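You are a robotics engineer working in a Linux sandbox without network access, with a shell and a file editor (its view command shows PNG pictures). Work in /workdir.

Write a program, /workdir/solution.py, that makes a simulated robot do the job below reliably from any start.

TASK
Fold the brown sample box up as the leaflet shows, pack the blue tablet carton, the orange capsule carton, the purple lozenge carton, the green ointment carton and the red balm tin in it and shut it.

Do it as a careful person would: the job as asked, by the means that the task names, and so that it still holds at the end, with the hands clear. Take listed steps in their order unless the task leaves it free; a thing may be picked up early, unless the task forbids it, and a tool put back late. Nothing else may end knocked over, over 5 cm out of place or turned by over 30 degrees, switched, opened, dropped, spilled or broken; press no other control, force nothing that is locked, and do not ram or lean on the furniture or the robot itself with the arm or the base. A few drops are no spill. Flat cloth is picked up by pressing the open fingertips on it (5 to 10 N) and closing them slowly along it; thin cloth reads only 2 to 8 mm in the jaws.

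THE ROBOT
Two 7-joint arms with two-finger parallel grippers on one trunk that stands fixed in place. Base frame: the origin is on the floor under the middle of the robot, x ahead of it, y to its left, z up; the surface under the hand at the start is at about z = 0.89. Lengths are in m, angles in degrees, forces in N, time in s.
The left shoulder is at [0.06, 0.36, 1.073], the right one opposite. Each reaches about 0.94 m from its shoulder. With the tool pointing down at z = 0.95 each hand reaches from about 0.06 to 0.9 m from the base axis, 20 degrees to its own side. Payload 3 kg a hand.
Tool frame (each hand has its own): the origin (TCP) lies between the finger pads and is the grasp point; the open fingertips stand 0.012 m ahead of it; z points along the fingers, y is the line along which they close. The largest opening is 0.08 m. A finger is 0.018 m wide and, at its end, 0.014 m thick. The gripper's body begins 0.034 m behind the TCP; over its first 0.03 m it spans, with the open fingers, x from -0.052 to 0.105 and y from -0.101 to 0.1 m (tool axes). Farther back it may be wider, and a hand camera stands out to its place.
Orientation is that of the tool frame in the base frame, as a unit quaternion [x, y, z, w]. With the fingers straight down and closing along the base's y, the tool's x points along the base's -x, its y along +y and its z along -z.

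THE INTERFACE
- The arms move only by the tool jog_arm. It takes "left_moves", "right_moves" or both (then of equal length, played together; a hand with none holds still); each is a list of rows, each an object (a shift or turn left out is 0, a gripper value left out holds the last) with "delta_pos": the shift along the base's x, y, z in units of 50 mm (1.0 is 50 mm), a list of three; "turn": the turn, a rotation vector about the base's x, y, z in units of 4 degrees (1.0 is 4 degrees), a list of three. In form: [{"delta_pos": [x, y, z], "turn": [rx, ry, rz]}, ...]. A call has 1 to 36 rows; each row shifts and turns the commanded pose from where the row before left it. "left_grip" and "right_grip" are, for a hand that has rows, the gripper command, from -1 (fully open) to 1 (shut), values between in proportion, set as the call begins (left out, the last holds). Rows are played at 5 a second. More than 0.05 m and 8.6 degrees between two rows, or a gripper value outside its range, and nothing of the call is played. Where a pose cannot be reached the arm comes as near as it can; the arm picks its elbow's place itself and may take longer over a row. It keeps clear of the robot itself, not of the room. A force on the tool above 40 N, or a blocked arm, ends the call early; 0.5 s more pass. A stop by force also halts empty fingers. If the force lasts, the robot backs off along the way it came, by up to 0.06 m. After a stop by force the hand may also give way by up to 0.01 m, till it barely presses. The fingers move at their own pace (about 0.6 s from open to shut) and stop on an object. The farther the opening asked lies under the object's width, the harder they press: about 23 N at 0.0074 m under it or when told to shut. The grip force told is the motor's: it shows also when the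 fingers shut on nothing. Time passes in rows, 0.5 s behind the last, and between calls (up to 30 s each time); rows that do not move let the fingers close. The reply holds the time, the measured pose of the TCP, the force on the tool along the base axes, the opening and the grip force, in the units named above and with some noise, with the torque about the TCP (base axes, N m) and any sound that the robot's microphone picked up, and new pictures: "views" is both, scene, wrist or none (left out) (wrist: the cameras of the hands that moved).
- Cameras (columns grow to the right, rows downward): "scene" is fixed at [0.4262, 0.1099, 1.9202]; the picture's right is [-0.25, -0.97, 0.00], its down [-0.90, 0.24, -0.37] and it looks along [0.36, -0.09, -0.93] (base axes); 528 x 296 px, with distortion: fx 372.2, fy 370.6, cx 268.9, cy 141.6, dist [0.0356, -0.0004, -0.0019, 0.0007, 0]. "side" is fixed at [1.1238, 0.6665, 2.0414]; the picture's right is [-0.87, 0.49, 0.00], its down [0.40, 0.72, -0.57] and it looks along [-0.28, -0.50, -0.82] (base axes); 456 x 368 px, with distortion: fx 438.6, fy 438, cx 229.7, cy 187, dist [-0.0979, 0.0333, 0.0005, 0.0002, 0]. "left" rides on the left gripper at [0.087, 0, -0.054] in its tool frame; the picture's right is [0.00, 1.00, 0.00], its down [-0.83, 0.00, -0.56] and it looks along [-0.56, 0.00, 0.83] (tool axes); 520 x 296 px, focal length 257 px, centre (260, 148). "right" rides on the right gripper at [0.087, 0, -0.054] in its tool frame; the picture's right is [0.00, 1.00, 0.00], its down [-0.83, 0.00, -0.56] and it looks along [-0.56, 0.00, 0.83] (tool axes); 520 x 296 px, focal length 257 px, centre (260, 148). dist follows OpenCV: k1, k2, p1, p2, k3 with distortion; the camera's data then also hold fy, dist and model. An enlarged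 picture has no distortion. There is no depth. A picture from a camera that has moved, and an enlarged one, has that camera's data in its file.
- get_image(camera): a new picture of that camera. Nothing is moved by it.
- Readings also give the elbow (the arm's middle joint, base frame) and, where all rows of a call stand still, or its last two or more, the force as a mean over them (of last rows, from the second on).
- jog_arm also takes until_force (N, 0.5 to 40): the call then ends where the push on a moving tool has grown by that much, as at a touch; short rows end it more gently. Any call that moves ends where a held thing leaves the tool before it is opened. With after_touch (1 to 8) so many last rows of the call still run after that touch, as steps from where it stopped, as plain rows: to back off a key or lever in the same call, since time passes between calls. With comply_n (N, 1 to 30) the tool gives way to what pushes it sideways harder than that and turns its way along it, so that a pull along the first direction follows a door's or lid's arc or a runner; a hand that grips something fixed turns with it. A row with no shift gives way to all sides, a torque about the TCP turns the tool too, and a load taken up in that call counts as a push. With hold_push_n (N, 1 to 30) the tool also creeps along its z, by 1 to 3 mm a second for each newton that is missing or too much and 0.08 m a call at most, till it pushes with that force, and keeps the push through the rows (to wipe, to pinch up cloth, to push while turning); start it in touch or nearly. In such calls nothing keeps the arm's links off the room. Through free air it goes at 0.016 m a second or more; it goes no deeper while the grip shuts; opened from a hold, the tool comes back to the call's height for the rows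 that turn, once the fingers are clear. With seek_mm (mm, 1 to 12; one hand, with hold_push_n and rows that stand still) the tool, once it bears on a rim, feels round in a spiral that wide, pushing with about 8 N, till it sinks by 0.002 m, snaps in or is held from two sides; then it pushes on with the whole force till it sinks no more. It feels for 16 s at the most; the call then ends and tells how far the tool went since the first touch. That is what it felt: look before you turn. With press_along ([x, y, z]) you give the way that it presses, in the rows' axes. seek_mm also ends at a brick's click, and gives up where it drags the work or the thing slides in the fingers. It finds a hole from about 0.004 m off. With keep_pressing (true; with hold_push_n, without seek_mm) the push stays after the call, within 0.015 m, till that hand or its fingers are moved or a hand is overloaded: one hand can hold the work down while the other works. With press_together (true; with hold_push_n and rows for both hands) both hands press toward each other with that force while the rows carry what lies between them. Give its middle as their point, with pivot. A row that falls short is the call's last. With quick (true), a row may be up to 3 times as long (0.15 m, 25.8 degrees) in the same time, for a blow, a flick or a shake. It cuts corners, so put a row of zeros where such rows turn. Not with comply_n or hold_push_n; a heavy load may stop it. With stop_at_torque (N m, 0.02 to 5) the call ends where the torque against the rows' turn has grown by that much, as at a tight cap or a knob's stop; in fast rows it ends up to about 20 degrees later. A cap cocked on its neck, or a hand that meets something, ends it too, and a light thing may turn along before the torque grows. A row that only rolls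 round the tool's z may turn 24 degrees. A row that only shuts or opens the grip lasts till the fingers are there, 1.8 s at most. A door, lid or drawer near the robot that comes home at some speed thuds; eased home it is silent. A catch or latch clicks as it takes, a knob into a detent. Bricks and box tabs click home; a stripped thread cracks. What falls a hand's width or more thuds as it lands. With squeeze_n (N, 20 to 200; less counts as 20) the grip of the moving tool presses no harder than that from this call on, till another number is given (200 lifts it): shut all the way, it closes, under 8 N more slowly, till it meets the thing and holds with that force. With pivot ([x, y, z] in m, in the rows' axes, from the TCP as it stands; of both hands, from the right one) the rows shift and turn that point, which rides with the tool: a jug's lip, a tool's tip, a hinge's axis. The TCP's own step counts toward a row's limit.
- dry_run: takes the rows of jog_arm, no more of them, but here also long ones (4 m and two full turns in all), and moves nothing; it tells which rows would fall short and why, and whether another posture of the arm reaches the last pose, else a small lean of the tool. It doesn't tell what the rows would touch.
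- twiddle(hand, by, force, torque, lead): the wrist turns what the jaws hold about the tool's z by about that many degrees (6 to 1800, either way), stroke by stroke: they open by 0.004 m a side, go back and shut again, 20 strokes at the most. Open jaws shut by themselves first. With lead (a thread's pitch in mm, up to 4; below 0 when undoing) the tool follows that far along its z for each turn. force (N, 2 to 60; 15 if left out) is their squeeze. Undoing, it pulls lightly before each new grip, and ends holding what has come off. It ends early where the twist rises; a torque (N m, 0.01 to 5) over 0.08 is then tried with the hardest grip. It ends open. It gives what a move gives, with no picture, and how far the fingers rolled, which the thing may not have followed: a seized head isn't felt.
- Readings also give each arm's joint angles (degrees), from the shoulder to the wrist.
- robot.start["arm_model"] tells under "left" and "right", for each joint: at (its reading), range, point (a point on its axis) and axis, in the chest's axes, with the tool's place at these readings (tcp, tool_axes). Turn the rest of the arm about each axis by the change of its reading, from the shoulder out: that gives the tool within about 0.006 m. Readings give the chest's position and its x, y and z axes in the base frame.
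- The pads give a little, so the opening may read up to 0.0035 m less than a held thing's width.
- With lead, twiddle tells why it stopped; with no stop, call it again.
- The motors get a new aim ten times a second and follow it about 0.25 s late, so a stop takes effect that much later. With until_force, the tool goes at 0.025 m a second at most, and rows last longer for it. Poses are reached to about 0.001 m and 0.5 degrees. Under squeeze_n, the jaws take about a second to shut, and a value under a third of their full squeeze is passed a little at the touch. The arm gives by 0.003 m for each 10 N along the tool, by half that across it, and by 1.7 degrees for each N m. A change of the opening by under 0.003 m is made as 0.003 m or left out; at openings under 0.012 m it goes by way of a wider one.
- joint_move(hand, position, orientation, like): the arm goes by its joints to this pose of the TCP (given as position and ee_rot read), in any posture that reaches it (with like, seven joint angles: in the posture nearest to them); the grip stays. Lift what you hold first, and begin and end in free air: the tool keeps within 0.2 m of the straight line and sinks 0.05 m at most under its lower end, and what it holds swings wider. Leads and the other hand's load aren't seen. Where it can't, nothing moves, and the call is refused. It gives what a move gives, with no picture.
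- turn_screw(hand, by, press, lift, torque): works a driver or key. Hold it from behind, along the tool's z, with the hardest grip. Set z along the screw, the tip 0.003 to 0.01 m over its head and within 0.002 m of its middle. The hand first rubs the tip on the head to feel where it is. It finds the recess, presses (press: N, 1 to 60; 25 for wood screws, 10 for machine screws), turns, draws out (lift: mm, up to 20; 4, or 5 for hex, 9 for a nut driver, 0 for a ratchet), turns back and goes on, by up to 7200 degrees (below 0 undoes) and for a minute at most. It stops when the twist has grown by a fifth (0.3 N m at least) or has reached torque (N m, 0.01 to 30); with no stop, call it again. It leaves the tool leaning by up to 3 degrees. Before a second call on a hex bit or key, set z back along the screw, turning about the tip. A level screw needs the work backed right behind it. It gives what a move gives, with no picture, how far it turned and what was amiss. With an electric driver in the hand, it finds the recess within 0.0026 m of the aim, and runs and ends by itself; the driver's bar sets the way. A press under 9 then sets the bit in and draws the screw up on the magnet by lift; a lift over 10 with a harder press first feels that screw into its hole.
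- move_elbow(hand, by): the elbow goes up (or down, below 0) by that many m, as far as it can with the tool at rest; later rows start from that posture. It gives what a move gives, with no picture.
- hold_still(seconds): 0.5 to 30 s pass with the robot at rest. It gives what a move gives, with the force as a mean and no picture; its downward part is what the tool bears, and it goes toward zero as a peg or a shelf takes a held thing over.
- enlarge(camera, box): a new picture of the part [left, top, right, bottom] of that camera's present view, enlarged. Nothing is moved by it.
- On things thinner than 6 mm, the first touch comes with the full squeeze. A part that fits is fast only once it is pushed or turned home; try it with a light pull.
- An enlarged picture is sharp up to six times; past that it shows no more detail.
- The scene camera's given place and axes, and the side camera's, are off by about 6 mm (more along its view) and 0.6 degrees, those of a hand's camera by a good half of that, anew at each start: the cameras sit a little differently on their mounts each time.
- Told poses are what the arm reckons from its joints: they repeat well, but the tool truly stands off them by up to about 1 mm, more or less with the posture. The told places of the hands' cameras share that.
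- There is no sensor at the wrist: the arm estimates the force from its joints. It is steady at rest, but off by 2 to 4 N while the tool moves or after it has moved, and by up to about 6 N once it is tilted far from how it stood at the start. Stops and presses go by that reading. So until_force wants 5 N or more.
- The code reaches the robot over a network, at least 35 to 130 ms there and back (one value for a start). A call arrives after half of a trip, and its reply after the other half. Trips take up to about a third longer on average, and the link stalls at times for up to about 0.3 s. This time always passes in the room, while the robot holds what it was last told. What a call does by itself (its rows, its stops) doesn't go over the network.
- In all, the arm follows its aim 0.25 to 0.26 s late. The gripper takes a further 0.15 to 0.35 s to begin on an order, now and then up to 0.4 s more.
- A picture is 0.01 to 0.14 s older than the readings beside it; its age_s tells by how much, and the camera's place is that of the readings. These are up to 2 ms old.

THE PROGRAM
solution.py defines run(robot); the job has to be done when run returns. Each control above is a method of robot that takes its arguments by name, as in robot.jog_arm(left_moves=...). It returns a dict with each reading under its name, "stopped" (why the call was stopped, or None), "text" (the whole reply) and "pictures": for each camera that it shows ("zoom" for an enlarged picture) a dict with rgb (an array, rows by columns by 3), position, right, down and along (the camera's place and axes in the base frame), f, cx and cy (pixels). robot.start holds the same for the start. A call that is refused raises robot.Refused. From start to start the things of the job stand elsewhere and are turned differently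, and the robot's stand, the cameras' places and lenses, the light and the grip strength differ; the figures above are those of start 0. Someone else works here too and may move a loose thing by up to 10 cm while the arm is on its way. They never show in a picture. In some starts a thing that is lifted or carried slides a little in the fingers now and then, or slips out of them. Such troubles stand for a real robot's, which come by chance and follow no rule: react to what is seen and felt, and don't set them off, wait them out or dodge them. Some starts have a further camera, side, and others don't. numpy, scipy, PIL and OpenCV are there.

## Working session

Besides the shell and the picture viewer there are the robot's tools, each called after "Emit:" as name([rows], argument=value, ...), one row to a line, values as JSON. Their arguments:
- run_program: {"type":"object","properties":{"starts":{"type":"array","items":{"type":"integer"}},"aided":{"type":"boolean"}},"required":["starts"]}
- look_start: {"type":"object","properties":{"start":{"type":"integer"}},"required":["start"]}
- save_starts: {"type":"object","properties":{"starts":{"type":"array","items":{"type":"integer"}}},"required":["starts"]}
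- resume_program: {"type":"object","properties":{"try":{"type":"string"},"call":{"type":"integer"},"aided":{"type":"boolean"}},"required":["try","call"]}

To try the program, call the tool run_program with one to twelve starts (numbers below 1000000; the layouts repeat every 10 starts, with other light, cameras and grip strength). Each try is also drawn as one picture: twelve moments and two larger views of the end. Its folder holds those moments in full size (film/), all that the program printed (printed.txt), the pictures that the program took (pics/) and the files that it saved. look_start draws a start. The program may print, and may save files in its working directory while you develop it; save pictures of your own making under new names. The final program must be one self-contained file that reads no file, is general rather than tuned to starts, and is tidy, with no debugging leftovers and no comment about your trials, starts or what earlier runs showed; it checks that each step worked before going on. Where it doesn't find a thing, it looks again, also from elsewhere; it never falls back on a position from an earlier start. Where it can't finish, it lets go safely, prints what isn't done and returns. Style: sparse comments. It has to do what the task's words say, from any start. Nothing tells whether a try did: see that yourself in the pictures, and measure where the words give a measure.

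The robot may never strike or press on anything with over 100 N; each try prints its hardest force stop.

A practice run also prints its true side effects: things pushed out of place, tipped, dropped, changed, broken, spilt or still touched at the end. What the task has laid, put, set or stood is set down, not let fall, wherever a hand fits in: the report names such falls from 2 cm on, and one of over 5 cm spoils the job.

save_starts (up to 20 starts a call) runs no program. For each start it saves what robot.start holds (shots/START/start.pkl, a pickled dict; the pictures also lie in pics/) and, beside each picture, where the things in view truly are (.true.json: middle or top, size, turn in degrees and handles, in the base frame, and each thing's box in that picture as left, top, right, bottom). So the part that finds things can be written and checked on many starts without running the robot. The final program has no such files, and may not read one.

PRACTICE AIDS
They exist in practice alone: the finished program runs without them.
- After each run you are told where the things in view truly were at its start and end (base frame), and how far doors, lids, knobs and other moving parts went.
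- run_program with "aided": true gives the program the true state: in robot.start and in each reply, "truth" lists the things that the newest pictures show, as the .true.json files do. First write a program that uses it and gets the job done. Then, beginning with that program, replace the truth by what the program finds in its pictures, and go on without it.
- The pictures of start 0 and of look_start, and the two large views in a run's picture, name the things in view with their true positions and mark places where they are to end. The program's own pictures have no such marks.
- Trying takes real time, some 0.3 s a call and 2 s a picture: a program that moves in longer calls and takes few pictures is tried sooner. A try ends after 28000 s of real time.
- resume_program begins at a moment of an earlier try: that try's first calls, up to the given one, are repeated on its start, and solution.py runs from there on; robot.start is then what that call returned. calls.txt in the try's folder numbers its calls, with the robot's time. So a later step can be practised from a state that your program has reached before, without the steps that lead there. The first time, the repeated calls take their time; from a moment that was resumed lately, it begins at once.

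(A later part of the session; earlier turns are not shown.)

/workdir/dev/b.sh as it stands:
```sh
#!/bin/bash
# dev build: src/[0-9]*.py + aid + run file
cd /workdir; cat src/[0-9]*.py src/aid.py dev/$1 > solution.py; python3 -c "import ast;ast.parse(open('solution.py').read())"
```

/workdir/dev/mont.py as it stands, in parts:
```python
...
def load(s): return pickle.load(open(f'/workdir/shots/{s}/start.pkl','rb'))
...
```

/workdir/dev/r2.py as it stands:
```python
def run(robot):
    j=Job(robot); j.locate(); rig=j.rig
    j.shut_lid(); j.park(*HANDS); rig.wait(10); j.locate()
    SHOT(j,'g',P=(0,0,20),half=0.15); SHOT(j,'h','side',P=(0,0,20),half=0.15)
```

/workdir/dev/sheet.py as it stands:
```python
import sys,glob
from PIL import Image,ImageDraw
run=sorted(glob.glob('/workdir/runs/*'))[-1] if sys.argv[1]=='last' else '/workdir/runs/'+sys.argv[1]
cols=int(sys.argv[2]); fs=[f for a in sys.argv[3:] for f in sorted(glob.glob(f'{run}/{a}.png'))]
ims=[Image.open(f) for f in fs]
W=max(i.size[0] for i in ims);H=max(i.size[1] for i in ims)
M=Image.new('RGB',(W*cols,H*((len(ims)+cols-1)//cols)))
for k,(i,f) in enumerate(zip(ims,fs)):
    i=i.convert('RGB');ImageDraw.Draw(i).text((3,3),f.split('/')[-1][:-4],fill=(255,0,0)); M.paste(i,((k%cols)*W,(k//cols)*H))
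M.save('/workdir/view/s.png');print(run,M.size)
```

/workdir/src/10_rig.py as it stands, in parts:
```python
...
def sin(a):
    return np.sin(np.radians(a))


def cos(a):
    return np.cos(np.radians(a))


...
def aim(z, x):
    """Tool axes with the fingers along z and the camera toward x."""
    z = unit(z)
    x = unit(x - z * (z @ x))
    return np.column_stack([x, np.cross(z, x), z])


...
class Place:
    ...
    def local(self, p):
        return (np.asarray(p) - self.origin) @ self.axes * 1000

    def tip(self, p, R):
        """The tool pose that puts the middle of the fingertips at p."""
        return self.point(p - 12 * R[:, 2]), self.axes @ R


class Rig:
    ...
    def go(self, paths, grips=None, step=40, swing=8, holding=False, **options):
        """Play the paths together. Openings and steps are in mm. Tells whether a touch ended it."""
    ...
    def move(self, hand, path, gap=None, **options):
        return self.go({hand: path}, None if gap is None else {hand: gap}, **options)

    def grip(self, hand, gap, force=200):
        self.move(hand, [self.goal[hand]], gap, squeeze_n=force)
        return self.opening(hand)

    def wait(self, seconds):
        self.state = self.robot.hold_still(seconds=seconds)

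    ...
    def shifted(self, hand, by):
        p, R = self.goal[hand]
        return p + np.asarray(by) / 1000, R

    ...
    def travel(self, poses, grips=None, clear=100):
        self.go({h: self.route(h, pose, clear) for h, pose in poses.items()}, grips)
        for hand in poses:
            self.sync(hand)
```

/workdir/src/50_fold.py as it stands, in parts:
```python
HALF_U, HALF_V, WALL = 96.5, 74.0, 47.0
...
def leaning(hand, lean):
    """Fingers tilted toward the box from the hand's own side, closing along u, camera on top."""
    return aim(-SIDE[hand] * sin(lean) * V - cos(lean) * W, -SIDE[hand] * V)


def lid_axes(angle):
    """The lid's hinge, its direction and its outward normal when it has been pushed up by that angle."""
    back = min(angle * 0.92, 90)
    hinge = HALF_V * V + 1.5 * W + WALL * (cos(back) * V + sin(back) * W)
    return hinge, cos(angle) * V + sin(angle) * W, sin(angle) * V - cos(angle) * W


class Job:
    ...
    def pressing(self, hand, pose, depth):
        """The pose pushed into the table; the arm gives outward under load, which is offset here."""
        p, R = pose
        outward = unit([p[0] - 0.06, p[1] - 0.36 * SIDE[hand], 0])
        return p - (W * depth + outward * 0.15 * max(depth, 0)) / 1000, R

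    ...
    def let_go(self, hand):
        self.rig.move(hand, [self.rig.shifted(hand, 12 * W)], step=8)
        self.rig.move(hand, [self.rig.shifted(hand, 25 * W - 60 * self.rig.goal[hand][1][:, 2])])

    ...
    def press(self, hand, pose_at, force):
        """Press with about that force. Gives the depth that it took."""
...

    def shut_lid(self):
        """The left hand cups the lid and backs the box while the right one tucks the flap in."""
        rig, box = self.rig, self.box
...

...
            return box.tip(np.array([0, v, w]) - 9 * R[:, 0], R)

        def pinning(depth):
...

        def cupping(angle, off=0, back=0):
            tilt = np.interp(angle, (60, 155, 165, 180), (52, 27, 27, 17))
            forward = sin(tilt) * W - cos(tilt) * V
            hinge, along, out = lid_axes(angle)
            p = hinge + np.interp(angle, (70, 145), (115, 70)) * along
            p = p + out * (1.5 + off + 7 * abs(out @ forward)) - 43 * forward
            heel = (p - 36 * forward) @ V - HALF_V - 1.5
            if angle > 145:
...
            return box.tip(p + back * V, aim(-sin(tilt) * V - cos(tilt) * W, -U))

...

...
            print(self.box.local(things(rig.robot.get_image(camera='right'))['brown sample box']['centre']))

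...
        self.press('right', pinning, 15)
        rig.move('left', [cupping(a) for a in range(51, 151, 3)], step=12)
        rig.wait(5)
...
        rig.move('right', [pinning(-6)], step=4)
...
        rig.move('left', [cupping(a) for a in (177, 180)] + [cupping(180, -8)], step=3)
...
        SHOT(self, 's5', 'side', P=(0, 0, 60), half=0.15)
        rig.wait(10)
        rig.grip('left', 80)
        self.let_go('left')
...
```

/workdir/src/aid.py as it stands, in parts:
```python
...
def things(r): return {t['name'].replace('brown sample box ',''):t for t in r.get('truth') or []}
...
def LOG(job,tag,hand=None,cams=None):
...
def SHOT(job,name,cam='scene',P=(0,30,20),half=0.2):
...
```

View /workdir/view/s.png

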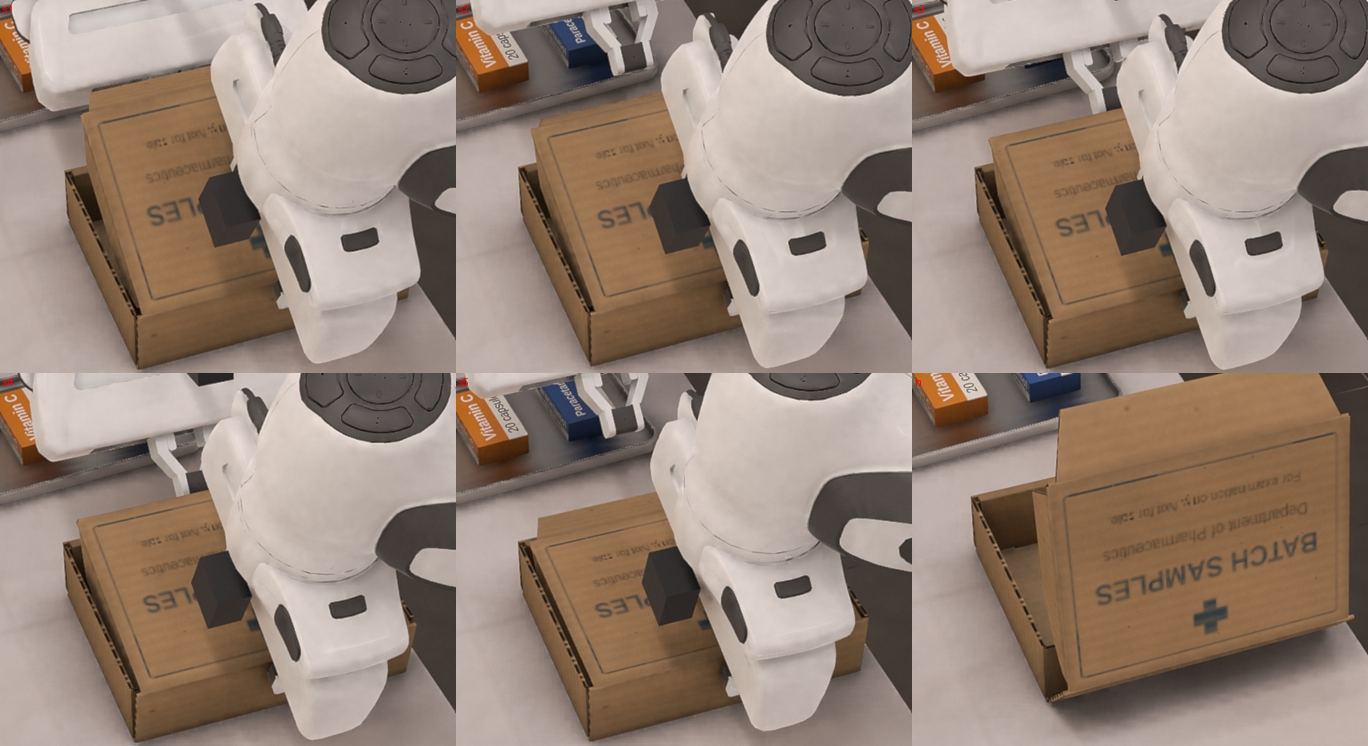

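```bash
cd /workdir && python3 - <<'EOF'
s=open('src/50_fold.py').read()
a=s.index("    def shut_lid(self):")
s=s[:a]+'''    def shut_lid(self):
        """The left hand cups the lid and backs the box while the right one tucks the flap in."""
        rig, box = self.rig, self.box
        R = leaning('right', 62)

        def ahead(v, w):
            """The right fingertips in front of the box, with their upper edge at v, w."""
            return box.tip(np.array([0, v, w]) - 9 * R[:, 0], R)

        def pinning(depth):
            return self.pressing('right', ahead(-70.5 + 18 * cos(62), 50 + 18 * sin(62)), depth)

        def cupping(angle, off=0, back=0):
            tilt = np.interp(angle, (60, 155, 165, 180), (52, 27, 27, 17))
            forward = sin(tilt) * W - cos(tilt) * V
            hinge, along, out = lid_axes(angle)
            p = hinge + np.interp(angle, (70, 145), (115, 70)) * along
            p = p + out * (1.5 + off + 7 * abs(out @ forward)) - 43 * forward
            heel = (p - 36 * forward) @ V - HALF_V - 1.5
            if angle > 145:
                p = p - along * heel / (along @ V) * np.interp(angle, (145, 155), (0, 1))
            return box.tip(p + back * V, aim(-sin(tilt) * V - cos(tilt) * W, -U))

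        def tucking(lid, flap, give):
            hinge, along, _ = lid_axes(lid)
            _, down, out = lid_axes(lid + flap)
            p = hinge + (138 - give) * along + 1.5 * out
            p = p + 40 * down + 11 * R[:, 0] if lid + flap < 242 else p + 29 * down
            return ahead(*p[1:])

        def where(tag):
            LOG(self, tag, 'right', ['left', 'right', 'scene'])
            print(self.box.local(things(rig.robot.get_image(camera='right'))['brown sample box']['centre']))

        rig.travel({'right': pinning(-25), 'left': cupping(52, back=45)}, {'right': 50, 'left': 72}, clear=130)
        self.press('right', pinning, 15)
        rig.move('left', [cupping(a) for a in range(51, 151, 3)], step=12)
        rig.wait(5)
        where('150')
        rig.move('right', [pinning(-6)], step=4)
        rig.move('right', [ahead(-110, 78), tucking(156, 53, -20)], step=12)
        rig.move('left', [cupping(a) for a in range(152, 159, 2)])
        where('158')
        SHOT(self, 's1', 'right')
        for flap, give in ((53, 0), (55, 4), (65, 5), (75, 5), (85, 5), (95, 5), (105, 5), (110, 5)):
            rig.move('right', [tucking(156.5, flap, give)], step=3)
            where('flap %d' % flap)
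        SHOT(self, 's2', 'right')
        rig.go({'left': [cupping(a) for a in (160, 162, 164)], 'right': [tucking(157.5, 110, 5), tucking(158.5, 109, 5), tucking(159.5, 108, 5)]})
        where('down')
        for a in (167, 170, 173):
            rig.move('left', [cupping(a)], step=2)
            where('push %d' % a)
        SHOT(self, 's3', 'right')
        for k in range(3):
            rig.move('right', [rig.shifted('right', -5 * V)], step=2)
            where('back')
        rig.move('right', [ahead(-130, 80)], step=8)
        SHOT(self, 's4', 'right')
        rig.move('left', [cupping(a) for a in (177, 180)] + [cupping(180, -8)], step=3)
        where('shut')
        SHOT(self, 's5', 'side', P=(0, 0, 60), half=0.15)
        rig.wait(10)
        rig.grip('left', 80)
        self.let_go('left')
        where('free')
'''
open('src/50_fold.py','w').write(s)
EOF
dev/b.sh r2.py
```

```text
(no output)
```

Emit:
resume_program(try="029_start4", call=336, aided=true)

```text
start 4: the program ran to its end; ended at 618 s after 127 calls; force stops 0; side effects: none; picture: runs/035_start4/film.png
truly, at the start (base frame, m): brown sample box middle [0.714, -0.027, 0.891], turned 11.0 degrees; blue tablet carton middle [0.614, -0.345, 0.903], turned -86.0 degrees; brown sample box inside top [0.714, -0.025, 0.893], turned 11.0 degrees; orange capsule carton middle [0.689, -0.34, 0.903], turned -86.0 degrees; purple lozenge carton middle [0.937, 0.291, 0.903], turned -156.0 degrees; green ointment carton middle [0.971, 0.213, 0.904], turned -156.0 degrees; red balm tin middle [0.764, -0.335, 0.903], turned -86.0 degrees; brown sample box left lid wing middle [0.57, 0.143, 0.891], turned to 0.0 degrees (shut 90.0, open 0.0); steel sample tray middle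 [0.689, -0.34, 0.896], turned -86.0 degrees; brown sample box left back ear middle [0.578, 0.047, 0.891], turned to 0.0 degrees (shut 90.0, open 0.0); brown sample box left front ear middle [0.614, -0.147, 0.891], turned to -0.0 degrees (shut 90.0, open 0.0); brown sample box lid middle [0.679, 0.16, 0.891], turned to -0.0 degrees (shut 90.0, open 0.0); brown sample box lid flap middle [0.662, 0.247, 0.891], turned to 0.0 degrees (shut 90.0, open 0.0); brown sample box inner wall middle [0.742, -0.175, 0.891], turned to -0.0 degrees (shut 90.0, open 0.0); brown sample box wall top middle [0.737, -0.149, 0.891], turned to -0.0 degrees (shut 90.0, open 0.0); brown sample box back wall middle [0.696, 0.07, 0.891], turned to -0.0 degrees (shut 90.0, open 0.0)
truly, at the end (base frame, m): brown sample box middle [0.622, -0.085, 0.891], turned 0.0 degrees; blue tablet carton middle [0.614, -0.345, 0.903], turned -86.0 degrees; brown sample box inside top [0.622, -0.083, 0.893], turned 0.0 degrees; orange capsule carton middle [0.689, -0.34, 0.903], turned -86.0 degrees; purple lozenge carton middle [0.937, 0.291, 0.903], turned -156.0 degrees; green ointment carton middle [0.971, 0.213, 0.904], turned -156.0 degrees; red balm tin middle [0.764, -0.335, 0.903], turned -86.0 degrees; brown sample box wall top middle [0.622, -0.156, 0.939], turned to 80.4 degrees (shut 90.0, open 0.0); steel sample tray middle [0.689, -0.34, 0.896], turned -86.0 degrees; brown sample box front wall middle [0.622, -0.159, 0.915], turned to 89.5 degrees (shut 90.0, open 0.0); brown sample box inner wall middle [0.622, -0.152, 0.917], turned to 98.7 degrees (shut 90.0, open 0.0); brown sample box lid flap middle [0.622, -0.147, 0.913], turned to 84.5 degrees (shut 90.0, open 0.0); brown sample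 box left side middle [0.525, -0.084, 0.915], turned to 89.7 degrees (shut 90.0, open 0.0); brown sample box lid middle [0.622, -0.078, 0.935], turned to 95.2 degrees (shut 90.0, open 0.0); brown sample box left lid wing middle [0.531, -0.079, 0.917], turned to 93.7 degrees (shut 90.0, open 0.0); brown sample box right lid wing middle [0.713, -0.081, 0.917], turned to 94.2 degrees (shut 90.0, open 0.0)
truly, parts that move: brown sample box left lid wing turns from 90 (shut) to 0 (open) degrees: 0 at the start, 0 to 94.2 on the way, 93.7 at the end; brown sample box left back ear turns from 90 (shut) to 0 (open) degrees: 0 at the start, 0 to 90.1 on the way, 90 at the end; brown sample box left front ear turns from 90 (shut) to 0 (open) degrees: -0 at the start, -0 to 89.6 on the way, 89.6 at the end; brown sample box lid turns from 90 (shut) to 0 (open) degrees: -0 at the start, -0 to 95.2 on the way, 95.2 at the end; brown sample box lid flap turns from 90 (shut) to 0 (open) degrees: 0 at the start, 0 to 118.3 on the way, 84.5 at the end; brown sample box inner wall turns from 90 (shut) to 0 (open) degrees: -0 at the start, -0 to 99 on the way, 98.7 at the end; brown sample box wall top turns from 90 (shut) to 0 (open) degrees: -0 at the start, -0 to 80.4 on the way, 80.4 at the end; brown sample box back wall turns from 90 (shut) to 0 (open) degrees: -0 at the start, -0 to 90.5 on the way, 87.5 at the end
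 o72.0 g2 | NBe=89.4 FBe=89.4 front=89.5 top=80.3 inner=98.7 back=87.4 lid=70.4 flap=107.5 Nw=94.2 
[ 1.3956 -0.7415  1.    ]
  flap 110 t=570 | R [  0 -57  64] e[ 0 -2 -1] F[ 2 -6  1] o50.1 g0 | L [ 0 45 60] e[0 2 1] F[-2  3  2] o72.0 g2 | NBe=89.4 FBe=89.4 front=89.5 top=80.3 inner=98.7 back=87.4 lid=70.2 flap=113.1 Nw=94.2 
[ 1.3956 -0.7415  1.    ]
  down t=572 | R [  0 -59  58] e[ 0 -1 -1] F[ 2 -5  3] o50.1 g0 | L [ 1 45 55] e[1 1 3] F[0 2 6] o72.0 g1 | NBe=89.3 FBe=89.3 front=89.5 top=80.3 inner=98.7 back=87.2 lid=74.4 flap=113.1 Nw=94.2 
[ 1.3956 -0.7415  1.    ]
  push 167 t=574 | R [ -1 -59  57] e[-1 -2 -1] F[ 2 -5  2] o50.1 g0 | L [ 1 45 52] e[1 2 3] F[-1  5  6] o72.0 g2 | NBe=89.3 FBe=89.3 front=89.5 top=80.3 inner=98.7 back=86.4 lid=78.0 flap=113.8 Nw=94.2 
[ 1.3956 -0.7415  1.    ]
  push 170 t=575 | R [  0 -60  57] e[ 0 -3 -1] F[ 2 -7  1] o50.1 g0 | L [ 2 45 50] e[2 2 4] F[-2  5  8] o71.7 g1 | NBe=89.2 FBe=89.2 front=89.5 top=80.3 inner=98.7 back=86.1 lid=80.8 flap=115.3 Nw=94.1 
[ 1.3956 -0.7415  1.    ]
  push 173 t=577 | R [  0 -60  57] e[ 0 -3 -2] F[ 2 -7  0] o50.3 g0 | L [ 2 44 51] e[2 2 6] F[-1  5 10] o71.5 g0 | NBe=89.3 FBe=89.3 front=89.5 top=80.3 inner=98.7 back=86.8 lid=80.4 flap=118.3 Nw=94.0 
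[ 1.3956 -0.7415  1.    ]
  back t=578 | R [  0 -63  58] e[ 0  0 -1] F[ 3 -4  0] o50.1 g0 | L [ 2 44 50] e[2 2 6] F[-1  4  9] o71.5 g0 | NBe=89.3 FBe=89.3 front=89.4 top=80.3 inner=98.7 back=86.2 lid=81.5 flap=109.6 Nw=94.0 
[ 1.4015 -1.7415  1.    ]
  back t=580 | R [  0 -68  59] e[0 0 0] F[ 2 -2  5] o50.1 g0 | L [ 1 43 47] e[1 1 2] F[1 2 3] o71.7 g0 | NBe=89.3 FBe=89.3 front=89.5 top=80.3 inner=98.7 back=86.7 lid=84.7 flap=91.6 Nw=93.8 
[ 1.4015 -1.7415  1.    ]
  back t=582 | R [ -1 -73  57] e[-1  0 -1] F[ 2 -2  2] o50.3 g0 | L [ 1 42 46] e[1 0 1] F[1 1 3] o71.5 g0 | NBe=89.3 FBe=89.3 front=89.5 top=80.3 inner=98.7 back=86.6 lid=85.2 flap=91.4 Nw=93.8 
[ 1.4015 -1.7415  1.    ]
  shut t=586 | R [  -1 -134   71] e[-1  0 -1] F[ 1 -2  2] o50.1 g0 | L [ 1 41 36] e[1 0 4] F[-1  0  7] o71.8 g2 | NBe=90.1 FBe=90.1 front=89.5 top=80.3 inner=98.7 back=87.8 lid=94.9 flap=84.8 Nw=93.7 
[ 1.4074 -2.7415  1.    ]
  free t=602 | R [  -1 -134   71] e[-1  0 -1] F[ 1 -2  2] o50.1 g0 | L [  0  58 127] e[0 0 1] F[-1  0 -2] o79.7 g0 | FBe=89.4 front=89.5 top=80.4 inner=98.7 back=87.5 lid=95.2 flap=84.5 Nw=93.7 Fw=94.2 
[ 1.4074 -2.7415  1.    ]
BOX [ 0.6223 -0.0848] -0.3 tilt 0 Ns=89.7 Fs=89.7 front=89.5 top=80.4 inner=98.7 lid=95.2 flap=84.5 Nw=93.7 Fw=94.2
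```

```bash
cd /workdir && cut -c1-230 runs/035_start4/printed.txt | head -40; python3 dev/sheet.py last 3 s1 s2 s3 s4 g h
```

```text
BOX [ 0.6206 -0.0823] -0.3 tilt 0 Ns=88.8 Fs=88.8 front=89.5 top=80.0 inner=99.0 lid=6.5 flap=53.0 Nw=94.2
  150 t=552 | R [  1 -68  58] e[ 2 -1  9] F[ 2 -6 21] o50.3 g0 | L [ 0 48 68] e[0 0 1] F[0 1 1] o71.5 g0 | NBe=90.0 FBe=90.0 front=90.6 top=80.2 inner=98.8 back=90.5 lid=58.8 flap=53.0 Nw=94.2 
[0.3898 0.2526 1.    ]
  158 t=558 | R [   0 -105   97] e[0 0 0] F[ 1 -3  2] o50.1 g0 | L [ 0 43 61] e[0 0 2] F[-1 -2  3] o71.5 g0 | NBe=90.0 FBe=90.0 front=89.5 top=80.3 inner=98.7 back=90.5 lid=65.4 flap=53.0 Nw=94.2 
[ 0.4074 -2.7473  1.    ]
  flap 53 t=560 | R [  0 -87  87] e[0 0 0] F[ 2 -5  3] o50.1 g0 | L [ 0 44 61] e[0 0 2] F[-1  0  4] o71.5 g0 | NBe=89.7 FBe=89.7 front=89.5 top=80.3 inner=98.7 back=90.2 lid=65.2 flap=58.2 Nw=94.2 
[ 0.4074 -2.7473  1.    ]
  flap 55 t=562 | R [  0 -83  84] e[0 0 0] F[ 1 -5  2] o50.1 g0 | L [ 0 44 61] e[0 0 2] F[-1  1  4] o71.5 g0 | NBe=89.8 FBe=89.8 front=89.5 top=80.3 inner=98.7 back=90.3 lid=64.9 flap=67.0 Nw=94.2 
[ 0.4074 -2.7473  1.    ]
  flap 65 t=563 | R [ -1 -78  78] e[-1  0  0] F[ 1 -4  2] o50.3 g0 | L [ 0 44 60] e[0 0 1] F[-2  1  4] o71.5 g0 | NBe=89.5 FBe=89.5 front=89.5 top=80.3 inner=98.7 back=89.6 lid=66.8 flap=75.3 Nw=94.2 
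[ 0.4074 -2.7473  1.    ]
  flap 75 t=565 | R [ -1 -73  72] e[-1  0  0] F[ 2 -4  3] o50.3 g0 | L [ 0 44 60] e[0 1 1] F[-2  1  3] o71.5 g0 | NBe=89.5 FBe=89.5 front=89.5 top=80.3 inner=98.7 back=88.8 lid=68.9 flap=80.6 Nw=94.2 
[ 0.3957 -0.7474  1.    ]
  flap 85 t=566 | R [ -1 -69  69] e[-1 -1  0] F[ 2 -6  3] o50.1 g0 | L [ 0 45 59] e[0 1 0] F[-2  2  2] o71.8 g1 | NBe=89.4 FBe=89.4 front=89.5 top=80.3 inner=98.7 back=87.8 lid=70.5 flap=88.2 Nw=94.2 
[ 0.3957 -0.7474  1.    ]
  flap 95 t=568 | R [ -1 -64  66] e[-1 -1  0] F[ 1 -6  3] o50.1 g0 | L [ 0 45 59] e[0 2 0] F[-2  3  2] o72.0 g2 | NBe=89.4 FBe=89.4 front=89.5 top=80.3 inner=98.7 back=87.5 lid=70.5 flap=98.9 Nw=94.2 
[ 0.3957 -0.7474  1.    ]
  flap 105 t=569 | R [ -1 -60  65] e[-1 -2  0] F[ 1 -6  1] o50.1 g0 | L [ 0 45 59] e[0 2 0] F[-2  3  2] o72.0 g2 | NBe=89.4 FBe=89.4 front=89.5 top=80.3 inner=98.7 back=87.4 lid=70.4 flap=107.5 Nw=94.2 
[ 1.3956 -0.7415  1.    ]
  flap 110 t=570 | R [  0 -57  64] e[ 0 -2 -1] F[ 2 -6  1] o50.1 g0 | L [ 0 45 60] e[0 2 1] F[-2  3  2] o72.0 g2 | NBe=89.4 FBe=89.4 front=89.5 top=80.3 inner=98.7 back=87.4 lid=70.2 flap=113.1 Nw=94.2 
[ 1.3956 -0.7415  1.    ]
  down t=572 | R [  0 -59  58] e[ 0 -1 -1] F[ 2 -5  3] o50.1 g0 | L [ 1 45 55] e[1 1 3] F[0 2 6] o72.0 g1 | NBe=89.3 FBe=89.3 front=89.5 top=80.3 inner=98.7 back=87.2 lid=74.4 flap=113.1 Nw=94.2 
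[ 1.3956 -0.7415  1.    ]
  push 167 t=574 | R [ -1 -59  57] e[-1 -2 -1] F[ 2 -5  2] o50.1 g0 | L [ 1 45 52] e[1 2 3] F[-1  5  6] o72.0 g2 | NBe=89.3 FBe=89.3 front=89.5 top=80.3 inner=98.7 back=86.4 lid=78.0 flap=113.8 Nw=94.2 
[ 1.3956 -0.7415  1.    ]
  push 170 t=575 | R [  0 -60  57] e[ 0 -3 -1] F[ 2 -7  1] o50.1 g0 | L [ 2 45 50] e[2 2 4] F[-2  5  8] o71.7 g1 | NBe=89.2 FBe=89.2 front=89.5 top=80.3 inner=98.7 back=86.1 lid=80.8 flap=115.3 Nw=94.1 
[ 1.3956 -0.7415  1.    ]
  push 173 t=577 | R [  0 -60  57] e[ 0 -3 -2] F[ 2 -7  0] o50.3 g0 | L [ 2 44 51] e[2 2 6] F[-1  5 10] o71.5 g0 | NBe=89.3 FBe=89.3 front=89.5 top=80.3 inner=98.7 back=86.8 lid=80.4 flap=118.3 Nw=94.0 
[ 1.3956 -0.7415  1.    ]
  back t=578 | R [  0 -63  58] e[ 0  0 -1] F[ 3 -4  0] o50.1 g0 | L [ 2 44 50] e[2 2 6] F[-1  4  9] o71.5 g0 | NBe=89.3 FBe=89.3 front=89.4 top=80.3 inner=98.7 back=86.2 lid=81.5 flap=109.6 Nw=94.0 
[ 1.4015 -1.7415  1.    ]
  back t=580 | R [  0 -68  59] e[0 0 0] F[ 2 -2  5] o50.1 g0 | L [ 1 43 47] e[1 1 2] F[1 2 3] o71.7 g0 | NBe=89.3 FBe=89.3 front=89.5 top=80.3 inner=98.7 back=86.7 lid=84.7 flap=91.6 Nw=93.8 
[ 1.4015 -1.7415  1.    ]
  back t=582 | R [ -1 -73  57] e[-1  0 -1] F[ 2 -2  2] o50.3 g0 | L [ 1 42 46] e[1 0 1] F[1 1 3] o71.5 g0 | NBe=89.3 FBe=89.3 front=89.5 top=80.3 inner=98.7 back=86.6 lid=85.2 flap=91.4 Nw=93.8 
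[ 1.4015 -1.7415  1.    ]
  shut t=586 | R [  -1 -134   71] e[-1  0 -1] F[ 1 -2  2] o50.1 g0 | L [ 1 41 36] e[1 0 4] F[-1  0  7] o71.8 g2 | NBe=90.1 FBe=90.1 front=89.5 top=80.3 inner=98.7 back=87.8 lid=94.9 flap=84.8 Nw=93.7 
[ 1.4074 -2.7415  1.    ]
  free t=602 | R [  -1 -134   71] e[-1  0 -1] F[ 1 -2  2] o50.1 g0 | L [  0  58 127] e[0 0 1] F[-1  0 -2] o79.7 g0 | FBe=89.4 front=89.5 top=80.4 inner=98.7 back=87.5 lid=95.2 flap=84.5 Nw=93.7 Fw=94.2 
[ 1.4074 -2.7415  1.    ]
BOX [ 0.6223 -0.0848] -0.3 tilt 0 Ns=89.7 Fs=89.7 front=89.5 top=80.4 inner=98.7 lid=95.2 flap=84.5 Nw=93.7 Fw=94.2
/workdir/runs/035_start4 (1584, 746)
```

View /workdir/view/s.png

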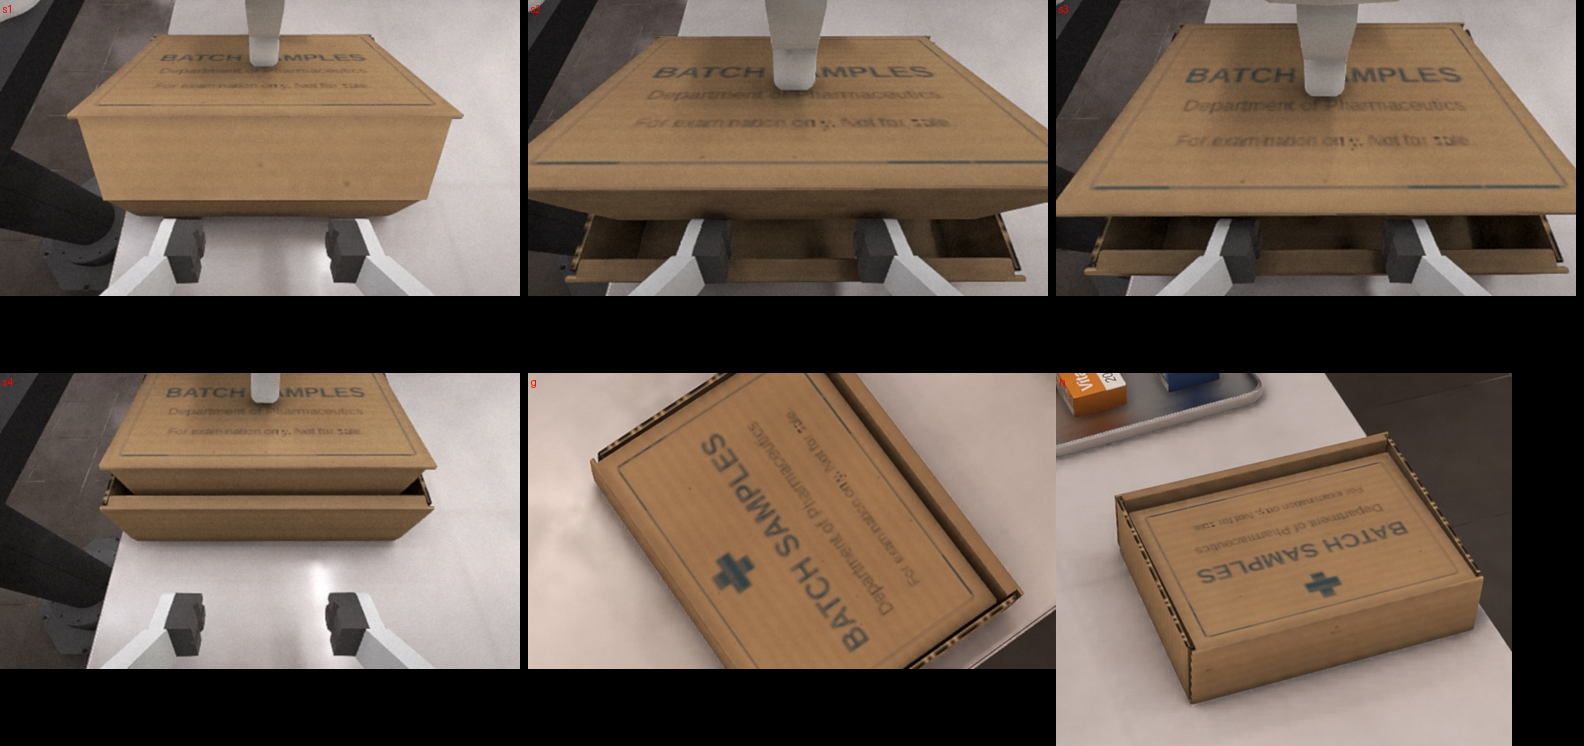

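```bash
cd /workdir; cp src/50_fold.py dev/50_fold_035.py; for r in 025 026 027; do echo == $r; grep -E "^  (in|a[0-9]+|click|up|near|off|over)|BOX|heard|!" runs/${r}_start4/printed.txt | cut -c1-220; done; echo == 028; grep -E "pinch|BOX|heard|!" runs/028_start4/printed.txt | cut -c1-220; echo == 029; cut -c1-220 runs/029_start4/printed.txt | head -12; sed -n 180,190p runs/027_start4/calls.txt | cut -c1-250
```

```text
== 025
BOX [0.6171 0.038 ] 0.5 tilt 0 NFe=85.1
  off t=274 | R [ -78 -105  102] e[-1 -1  0] F[ 1 -2  1] o0.0 g35 | L [-96  11  28] e[2 0 9] F[-2  2 19] o2.7 g45 | Ns=89.3 NFe=86.7 FFe=85.5 NBe=84.6 FBe=85.2 front=50.5 top=54.7 inner=10.4 
BOX [0.6179 0.037 ] 1.0 tilt 0 NFe=85.3 front=50.4 top=54.7 inner=10.4
== 026
BOX [0.6171 0.038 ] 0.5 tilt 0 NFe=85.1
  over t=260 | R [-78 -32  50] e[-1  1  2] F[ 2 -1  6] o0.0 g34 | L [-96  20  27] e[ 2 -1  8] F[-2  1 17] o2.7 g44 | Ns=89.6 NFe=90.0 FFe=94.9 NBe=84.6 front=90.5 top=83.5 inner=20.0 
  off t=269 | R [ -78 -133   81] e[-1 -1  1] F[ 1 -2  2] o0.0 g35 | L [-96  20  27] e[ 2 -1  8] F[-2  1 18] o2.7 g46 | Ns=89.6 NFe=86.9 FFe=85.5 NBe=84.6 front=50.4 top=50.4 inner=7.5 
  near t=274 | R [  47 -154   82] e[0 0 0] F[0 0 1] o45.6 g0 | L [-96  20  27] e[ 2 -1  8] F[-3  1 18] o2.7 g45 | Ns=89.6 NFe=86.9 FFe=85.4 NBe=84.6 front=50.3 top=50.4 inner=7.5 
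  up t=279 | R [ 48 -74  74] e[ 0  0 -1] F[ 0 -1  1] o45.5 g0 | L [-96  20  27] e[2 0 8] F[-2  1 16] o2.7 g45 | Ns=89.6 Fs=81.8 NFe=89.1 FFe=90.0 NBe=84.6 front=82.5 top=61.3 inner=9.1 
  in t=282 | R [ 49 -61  34] e[1 0 2] F[1 0 4] o45.6 g0 | L [-96  20  27] e[2 0 8] F[-2  1 17] o2.7 g45 | Ns=89.9 Fs=90.4 NFe=90.0 FFe=93.3 NBe=84.6 front=90.5 top=96.8 inner=19.9 
  a40 t=284 | R [ 49 -58  28] e[1 1 2] F[0 0 6] o38.5 g4 | L [-96  20  27] e[2 0 8] F[ 0  0 17] o2.7 g45 | Ns=90.0 Fs=90.4 NFe=90.0 FFe=91.8 NBe=84.6 front=90.5 top=98.1 inner=26.2 
  a52 t=285 | R [ 49 -61  23] e[1 0 2] F[-1 -1  6] o33.0 g2 | L [-96  20  27] e[2 0 8] F[ 0  1 17] o2.7 g44 | Ns=90.0 Fs=90.4 NFe=90.0 FFe=90.6 NBe=84.6 front=90.5 top=98.1 inner=38.5 
== 027
BOX [0.6171 0.038 ] 0.5 tilt 0 NFe=85.1
  over t=260 | R [-77 -32  49] e[0 0 2] F[ 2 -1  6] o0.0 g35 | L [-96  20  27] e[ 1 -1  8] F[-3  0 17] o2.7 g45 | Ns=89.9 NFe=89.9 FFe=94.5 NBe=84.6 front=90.4 top=83.1 inner=21.1 
  off t=269 | R [ -77 -132   80] e[0 0 0] F[ 2 -1  3] o0.0 g34 | L [-96  20  27] e[ 1 -1  8] F[-3  0 16] o2.7 g46 | Ns=89.9 NFe=87.1 FFe=85.5 NBe=84.6 front=50.1 top=50.1 inner=8.4 
  near t=275 | R [  47 -154   81] e[0 0 0] F[0 0 1] o45.6 g0 | L [-96  20  27] e[ 1 -1  8] F[-3  0 16] o2.7 g45 | Ns=89.9 NFe=87.1 FFe=85.4 NBe=84.6 front=50.1 top=50.1 inner=8.4 
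  up t=280 | R [ 48 -74  74] e[0 1 0] F[-2 -1  1] o45.5 g0 | L [-96  20  27] e[ 1 -1  8] F[-2  0 15] o2.7 g44 | Ns=89.8 Fs=81.7 NFe=89.1 FFe=89.3 NBe=84.6 front=82.1 top=60.9 inner=9.9 
  in t=283 | R [ 49 -60  34] e[1 1 2] F[-1 -1  4] o45.6 g0 | L [-96  20  27] e[ 2 -1  8] F[-1  0 14] o2.7 g45 | Ns=90.0 Fs=90.4 NFe=90.0 FFe=93.1 NBe=84.5 front=90.5 top=96.6 inner=19.3 
  a40 t=285 | R [ 48 -57  28] e[0 1 2] F[-2 -1  7] o38.8 g5 | L [-96  20  27] e[ 2 -1  8] F[-1  0 15] o2.7 g45 | Ns=90.0 Fs=90.4 NFe=90.0 FFe=91.7 NBe=84.5 front=90.5 top=98.1 inner=25.6 
  a52 t=287 | R [ 49 -60  24] e[1 1 3] F[ 0 -2  7] o31.6 g4 | L [-96  20  27] e[ 2 -1  8] F[-1  0 15] o2.7 g45 | Ns=90.0 Fs=90.4 NFe=90.0 FFe=90.5 NBe=84.5 front=90.5 top=98.2 inner=39.4 
  a64 t=289 | R [ 48 -64  17] e[0 0 0] F[0 2 4] o26.7 g1 | L [-96  20  27] e[ 1 -1  8] F[ 0 -2  2] o2.5 g45 | Ns=90.0 Fs=90.4 NFe=89.7 FFe=89.7 NBe=84.5 front=90.2 top=97.5 inner=54.3 
  a76 t=291 | R [ 49 -67  17] e[1 0 2] F[-1  3  7] o21.3 g17 | L [-96  20  27] e[ 1 -1  8] F[ 1 -2  2] o2.5 g45 | Ns=90.0 Fs=90.1 NFe=89.5 FFe=89.5 NBe=84.5 front=88.7 top=96.2 inner=62.8 
  click t=295 | R [ 49 -72  18] e[ 1 -1  4] F[-1 -1 10] o9.0 g45 | L [-96  20  27] e[ 1 -1  8] F[2 1 0] o2.5 g44 | Ns=89.7 Fs=88.4 NFe=89.6 FFe=89.6 NBe=84.5 front=90.0 top=71.2 inner=108.9 
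BOX [0.6184 0.037 ] 0.5 tilt 0 NFe=89.6 NBe=84.5 front=89.6 top=76.2 inner=102.6
== 028
BOX [0.6184 0.037 ] 0.5 tilt 0 NFe=89.6 NBe=84.5 front=89.6 top=76.2 inner=102.6
  pinch t=312 | R [ -1 -71  26] e[0 0 0] F[0 2 2] o9.1 g45 | L [-63 356 227] e[0 0 0] F[-2 -1  0] o29.5 g0 | Ns=88.7 Fs=88.7 NBe=84.5 FBe=85.0 front=89.7 top=77.3 inner=103.0 
BOX [ 0.6257 -0.0803] 0.3 tilt 0 Ns=88.6 Fs=88.6 NBe=84.5 front=89.5 top=77.3 inner=101.6
BOX [ 0.6214 -0.082 ] -0.5 tilt 0 Ns=88.6 Fs=88.6 NBe=84.4 front=89.5 top=78.6 inner=100.4 flap=53.4
BOX [ 0.6207 -0.0821] -0.7 tilt 0 Ns=88.7 Fs=88.6 NBe=84.4 FBe=84.9 top=78.7 flap=53.3 Nw=94.3
BOX [ 0.6203 -0.083 ] -0.0 tilt 0 Ns=88.7 Fs=88.7 NBe=84.4 front=89.5 top=78.7 inner=100.2 flap=53.3 Nw=94.2
== 029
BOX [ 0.6203 -0.083 ] -0.0 tilt 0 Ns=88.7 Fs=88.7 NFe=89.6 NBe=84.4 front=89.5 top=78.7 inner=100.2 flap=53.3 Nw=94.2
  pitched t=499 | L [  1 305  10] e[0 0 0] F[ 0 -2  0] o0.0 g33 | R [  0 -73  26] e[0 0 0] F[1 0 1] o9.1 g46 | Ns=88.7 Fs=88.7 front=89.6 top=79.5 inner=100.9 flap=53.3 Nw=94.2 Fw=94.7 
  under t=501 | L [  0 254  10] e[0 0 0] F[0 1 1] o0.0 g34 | R [  0 -73  26] e[0 0 0] F[0 0 1] o9.1 g45 | Ns=88.7 Fs=88.7 front=89.6 top=79.5 inner=101.0 flap=53.3 Nw=94.2 Fw=94.7 
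   ! jog_arm heard: click, click
  down t=504 | L [  0 256  30] e[0 0 0] F[-1  2 -2] o0.0 g33 | R [  0 -71  25] e[1 0 6] F[ 0 -3 10] o9.2 g45 | Ns=88.8 Fs=88.8 front=90.1 top=79.8 inner=100.6 lid=6.2 flap=53.2 Nw=94.2 Fw=94.7 heard: click, click
  up t=510 | L [  0  61 162] e[0 1 0] F[-1  2  1] o0.0 g33 | R [  0 -70  25] e[1 0 6] F[-2 -2 15] o9.2 g45 | Ns=88.8 Fs=88.8 front=90.3 top=80.1 inner=100.4 lid=17.8 flap=53.0 Nw=94.2 Fw=94.7 
BOX [ 0.6206 -0.0823] -0.3 tilt 0 Ns=88.8 Fs=88.8 front=89.5 top=80.0 inner=99.0 lid=6.5 flap=53.0 Nw=94.2
  pin t=540 | R [  0 -65  57] e[ 1  0 10] F[-1  0 21] o0.0 g33 | L [  0 276  96] e[0 0 0] F[-1  0  0] o0.0 g34 | Ns=88.8 Fs=88.8 NFe=89.6 front=89.5 top=80.1 inner=98.9 lid=6.5 flap=53.0 Nw=94.2 
  124 t=547 | L [  1  27 124] e[1 1 1] F[-2  1  2] o0.0 g34 | R [  0 -65  57] e[1 0 9] F[ 0  0 21] o0.0 g33 | NFe=89.6 front=89.5 top=80.8 inner=98.2 back=90.5 lid=32.8 flap=53.0 Nw=94.2 Fw=94.7 
  142 t=552 | L [ 1 17 98] e[1 0 0] F[0 1 1] o0.0 g33 | R [   0 -132   69] e[0 0 0] F[ 1 -1  2] o0.0 g34 | Fs=88.8 FFe=89.6 front=89.5 top=80.8 inner=98.2 back=56.1 lid=14.4 flap=53.0 Nw=94.2 Fw=94.6 
  160 t=555 | L [ 2 11 79] e[2 1 1] F[0 2 4] o0.0 g33 | R [   0 -132   69] e[0 0 0] F[ 1 -1  2] o0.0 g33 | FFe=89.6 FBe=86.1 front=89.5 top=80.8 inner=98.2 back=51.7 lid=14.6 flap=77.5 Nw=94.2 Fw=94.6 
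  flap t=560 | R [  0 -68  66] e[0 0 0] F[ 0 -1  2] o0.0 g34 | L [ 1 11 79] e[1 1 1] F[0 2 3] o0.0 g34 | Fs=88.8 NBe=86.1 FBe=86.1 top=80.8 back=51.5 lid=14.8 flap=78.3 Nw=94.2 Fw=94.6 
180 295.0 s hold_still
181 295.1 s get_image
182 295.2 s get_image
183 295.3 s get_image
184 296.6 s jog_arm
185 298.3 s jog_arm
186 299.7 s jog_arm
187 305.7 s jog_arm
188 305.8 s get_image
189 305.9 s get_image
190 306.0 s get_image
```

```bash
cd /workdir && python3 - <<'EOF'
import json,glob
f=sorted(glob.glob('shots/8/pics/*scene.true.json'))[0]
T=json.load(open(f))
T=T if isinstance(T,list) else T.get('things',T)
for t in T: print(json.dumps(t))
EOF
ls runs/035_start4/pics | tail -5
```

```text
{"name": "brown sample box", "centre": [0.654, -0.016, 0.891], "size": [0.193, 0.148, 0.003], "yaw": 1.0, "tilt": 0, "foot_top_z": [0.89, 0.893], "box": [214, 146, 266, 208]}
{"name": "blue tablet carton", "centre": [0.626, -0.308, 0.903], "size": [0.072, 0.042, 0.019], "yaw": -94.0, "tilt": 0, "foot_top_z": [0.894, 0.913], "box": [317, 185, 343, 202]}
{"name": "brown sample box inside", "top": [0.654, -0.014, 0.893], "size": [0.166, 0.111], "yaw": 1.0}
{"name": "orange capsule carton", "centre": [0.701, -0.313, 0.903], "size": [0.072, 0.042, 0.019], "yaw": -94.0, "tilt": 0, "foot_top_z": [0.894, 0.913], "box": [321, 163, 345, 180]}
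{"name": "purple lozenge carton", "centre": [0.971, 0.202, 0.903], "size": [0.066, 0.038, 0.018], "yaw": 170.0, "tilt": 0, "foot_top_z": [0.894, 0.912], "box": [182, 70, 200, 91]}
{"name": "green ointment carton", "centre": [0.957, 0.119, 0.904], "size": [0.095, 0.027, 0.02], "yaw": 170.0, "tilt": 0, "foot_top_z": [0.894, 0.914], "box": [206, 73, 222, 100]}
{"name": "red balm tin", "centre": [0.776, -0.318, 0.903], "size": [0.047, 0.047, 0.019], "yaw": -94.0, "tilt": 0, "foot_top_z": [0.894, 0.913], "box": [328, 142, 344, 158]}
{"name": "brown sample box left lid wing", "centre": [0.539, 0.175, 0.891], "handles": [[0.526, 0.185, 0.891]], "moves": "turns", "axis": [-0.02, 1.0, 0.0], "pivot": [0.557, 0.172, 0.891], "now": 0.0, "shut_open": [90.0, 0.0], "box": [157, 197, 197, 212]}
{"name": "brown sample box lid", "centre": [0.649, 0.174, 0.891], "moves": "turns", "axis": [1.0, 0.02, 0.0], "pivot": [0.651, 0.105, 0.891], "now": -0.0, "shut_open": [90.0, 0.0], "box": [155, 142, 207, 202]}
{"name": "brown sample box lid flap", "centre": [0.647, 0.262, 0.891], "handles": [[0.647, 0.274, 0.891]], "moves": "turns", "axis": [1.0, 0.02, 0.0], "pivot": [0.648, 0.243, 0.891], "now": 0.0, "shut_open": [90.0, 0.0], "box": [148, 143, 166, 196]}
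{"name": "brown sample box left back ear", "centre": [0.532, 0.078, 0.891], "handles": [[0.541, 0.099, 0.891]], "moves": "turns", "axis": [1.0, 0.02, 0.0], "pivot": [0.531, 0.052, 0.891], "now": 0.0, "shut_open": [90.0, 0.0], "box": [196, 203, 215, 219]}
{"name": "brown sample box back wall", "centre": [0.651, 0.082, 0.891], "moves": "turns", "axis": [1.0, 0.02, 0.0], "pivot": [0.652, 0.058, 0.891], "now": -0.0, "shut_open": [90.0, 0.0], "box": [198, 145, 221, 204]}
{"name": "brown sample box left front ear", "centre": [0.536, -0.119, 0.891], "handles": [[0.546, -0.141, 0.891]], "moves": "turns", "axis": [-1.0, -0.02, 0.0], "pivot": [0.535, -0.09, 0.891], "now": -0.0, "shut_open": [90.0, 0.0], "box": [258, 209, 277, 224]}
{"name": "brown sample box right lid wing", "centre": [0.759, 0.18, 0.891], "handles": [[0.772, 0.191, 0.891]], "moves": "turns", "axis": [0.02, -1.0, 0.0], "pivot": [0.741, 0.176, 0.891], "now": 0.0, "shut_open": [90.0, 0.0], "box": [169, 131, 205, 146]}
{"name": "brown sample box inner wall", "centre": [0.657, -0.167, 0.891], "handles": [[0.658, -0.182, 0.891]], "moves": "turns", "axis": [-1.0, -0.02, 0.0], "pivot": [0.657, -0.144, 0.891], "now": -0.0, "shut_open": [90.0, 0.0], "box": [277, 152, 296, 209]}
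{"name": "brown sample box left side", "centre": [0.534, -0.019, 0.891], "moves": "turns", "axis": [-0.02, 1.0, 0.0], "pivot": [0.557, -0.018, 0.891], "now": 0.0, "shut_open": [90.0, 0.0], "box": [212, 204, 260, 224]}
511_zoom.png
512_side.json
512_side.png
513_zoom.json
513_zoom.png
```

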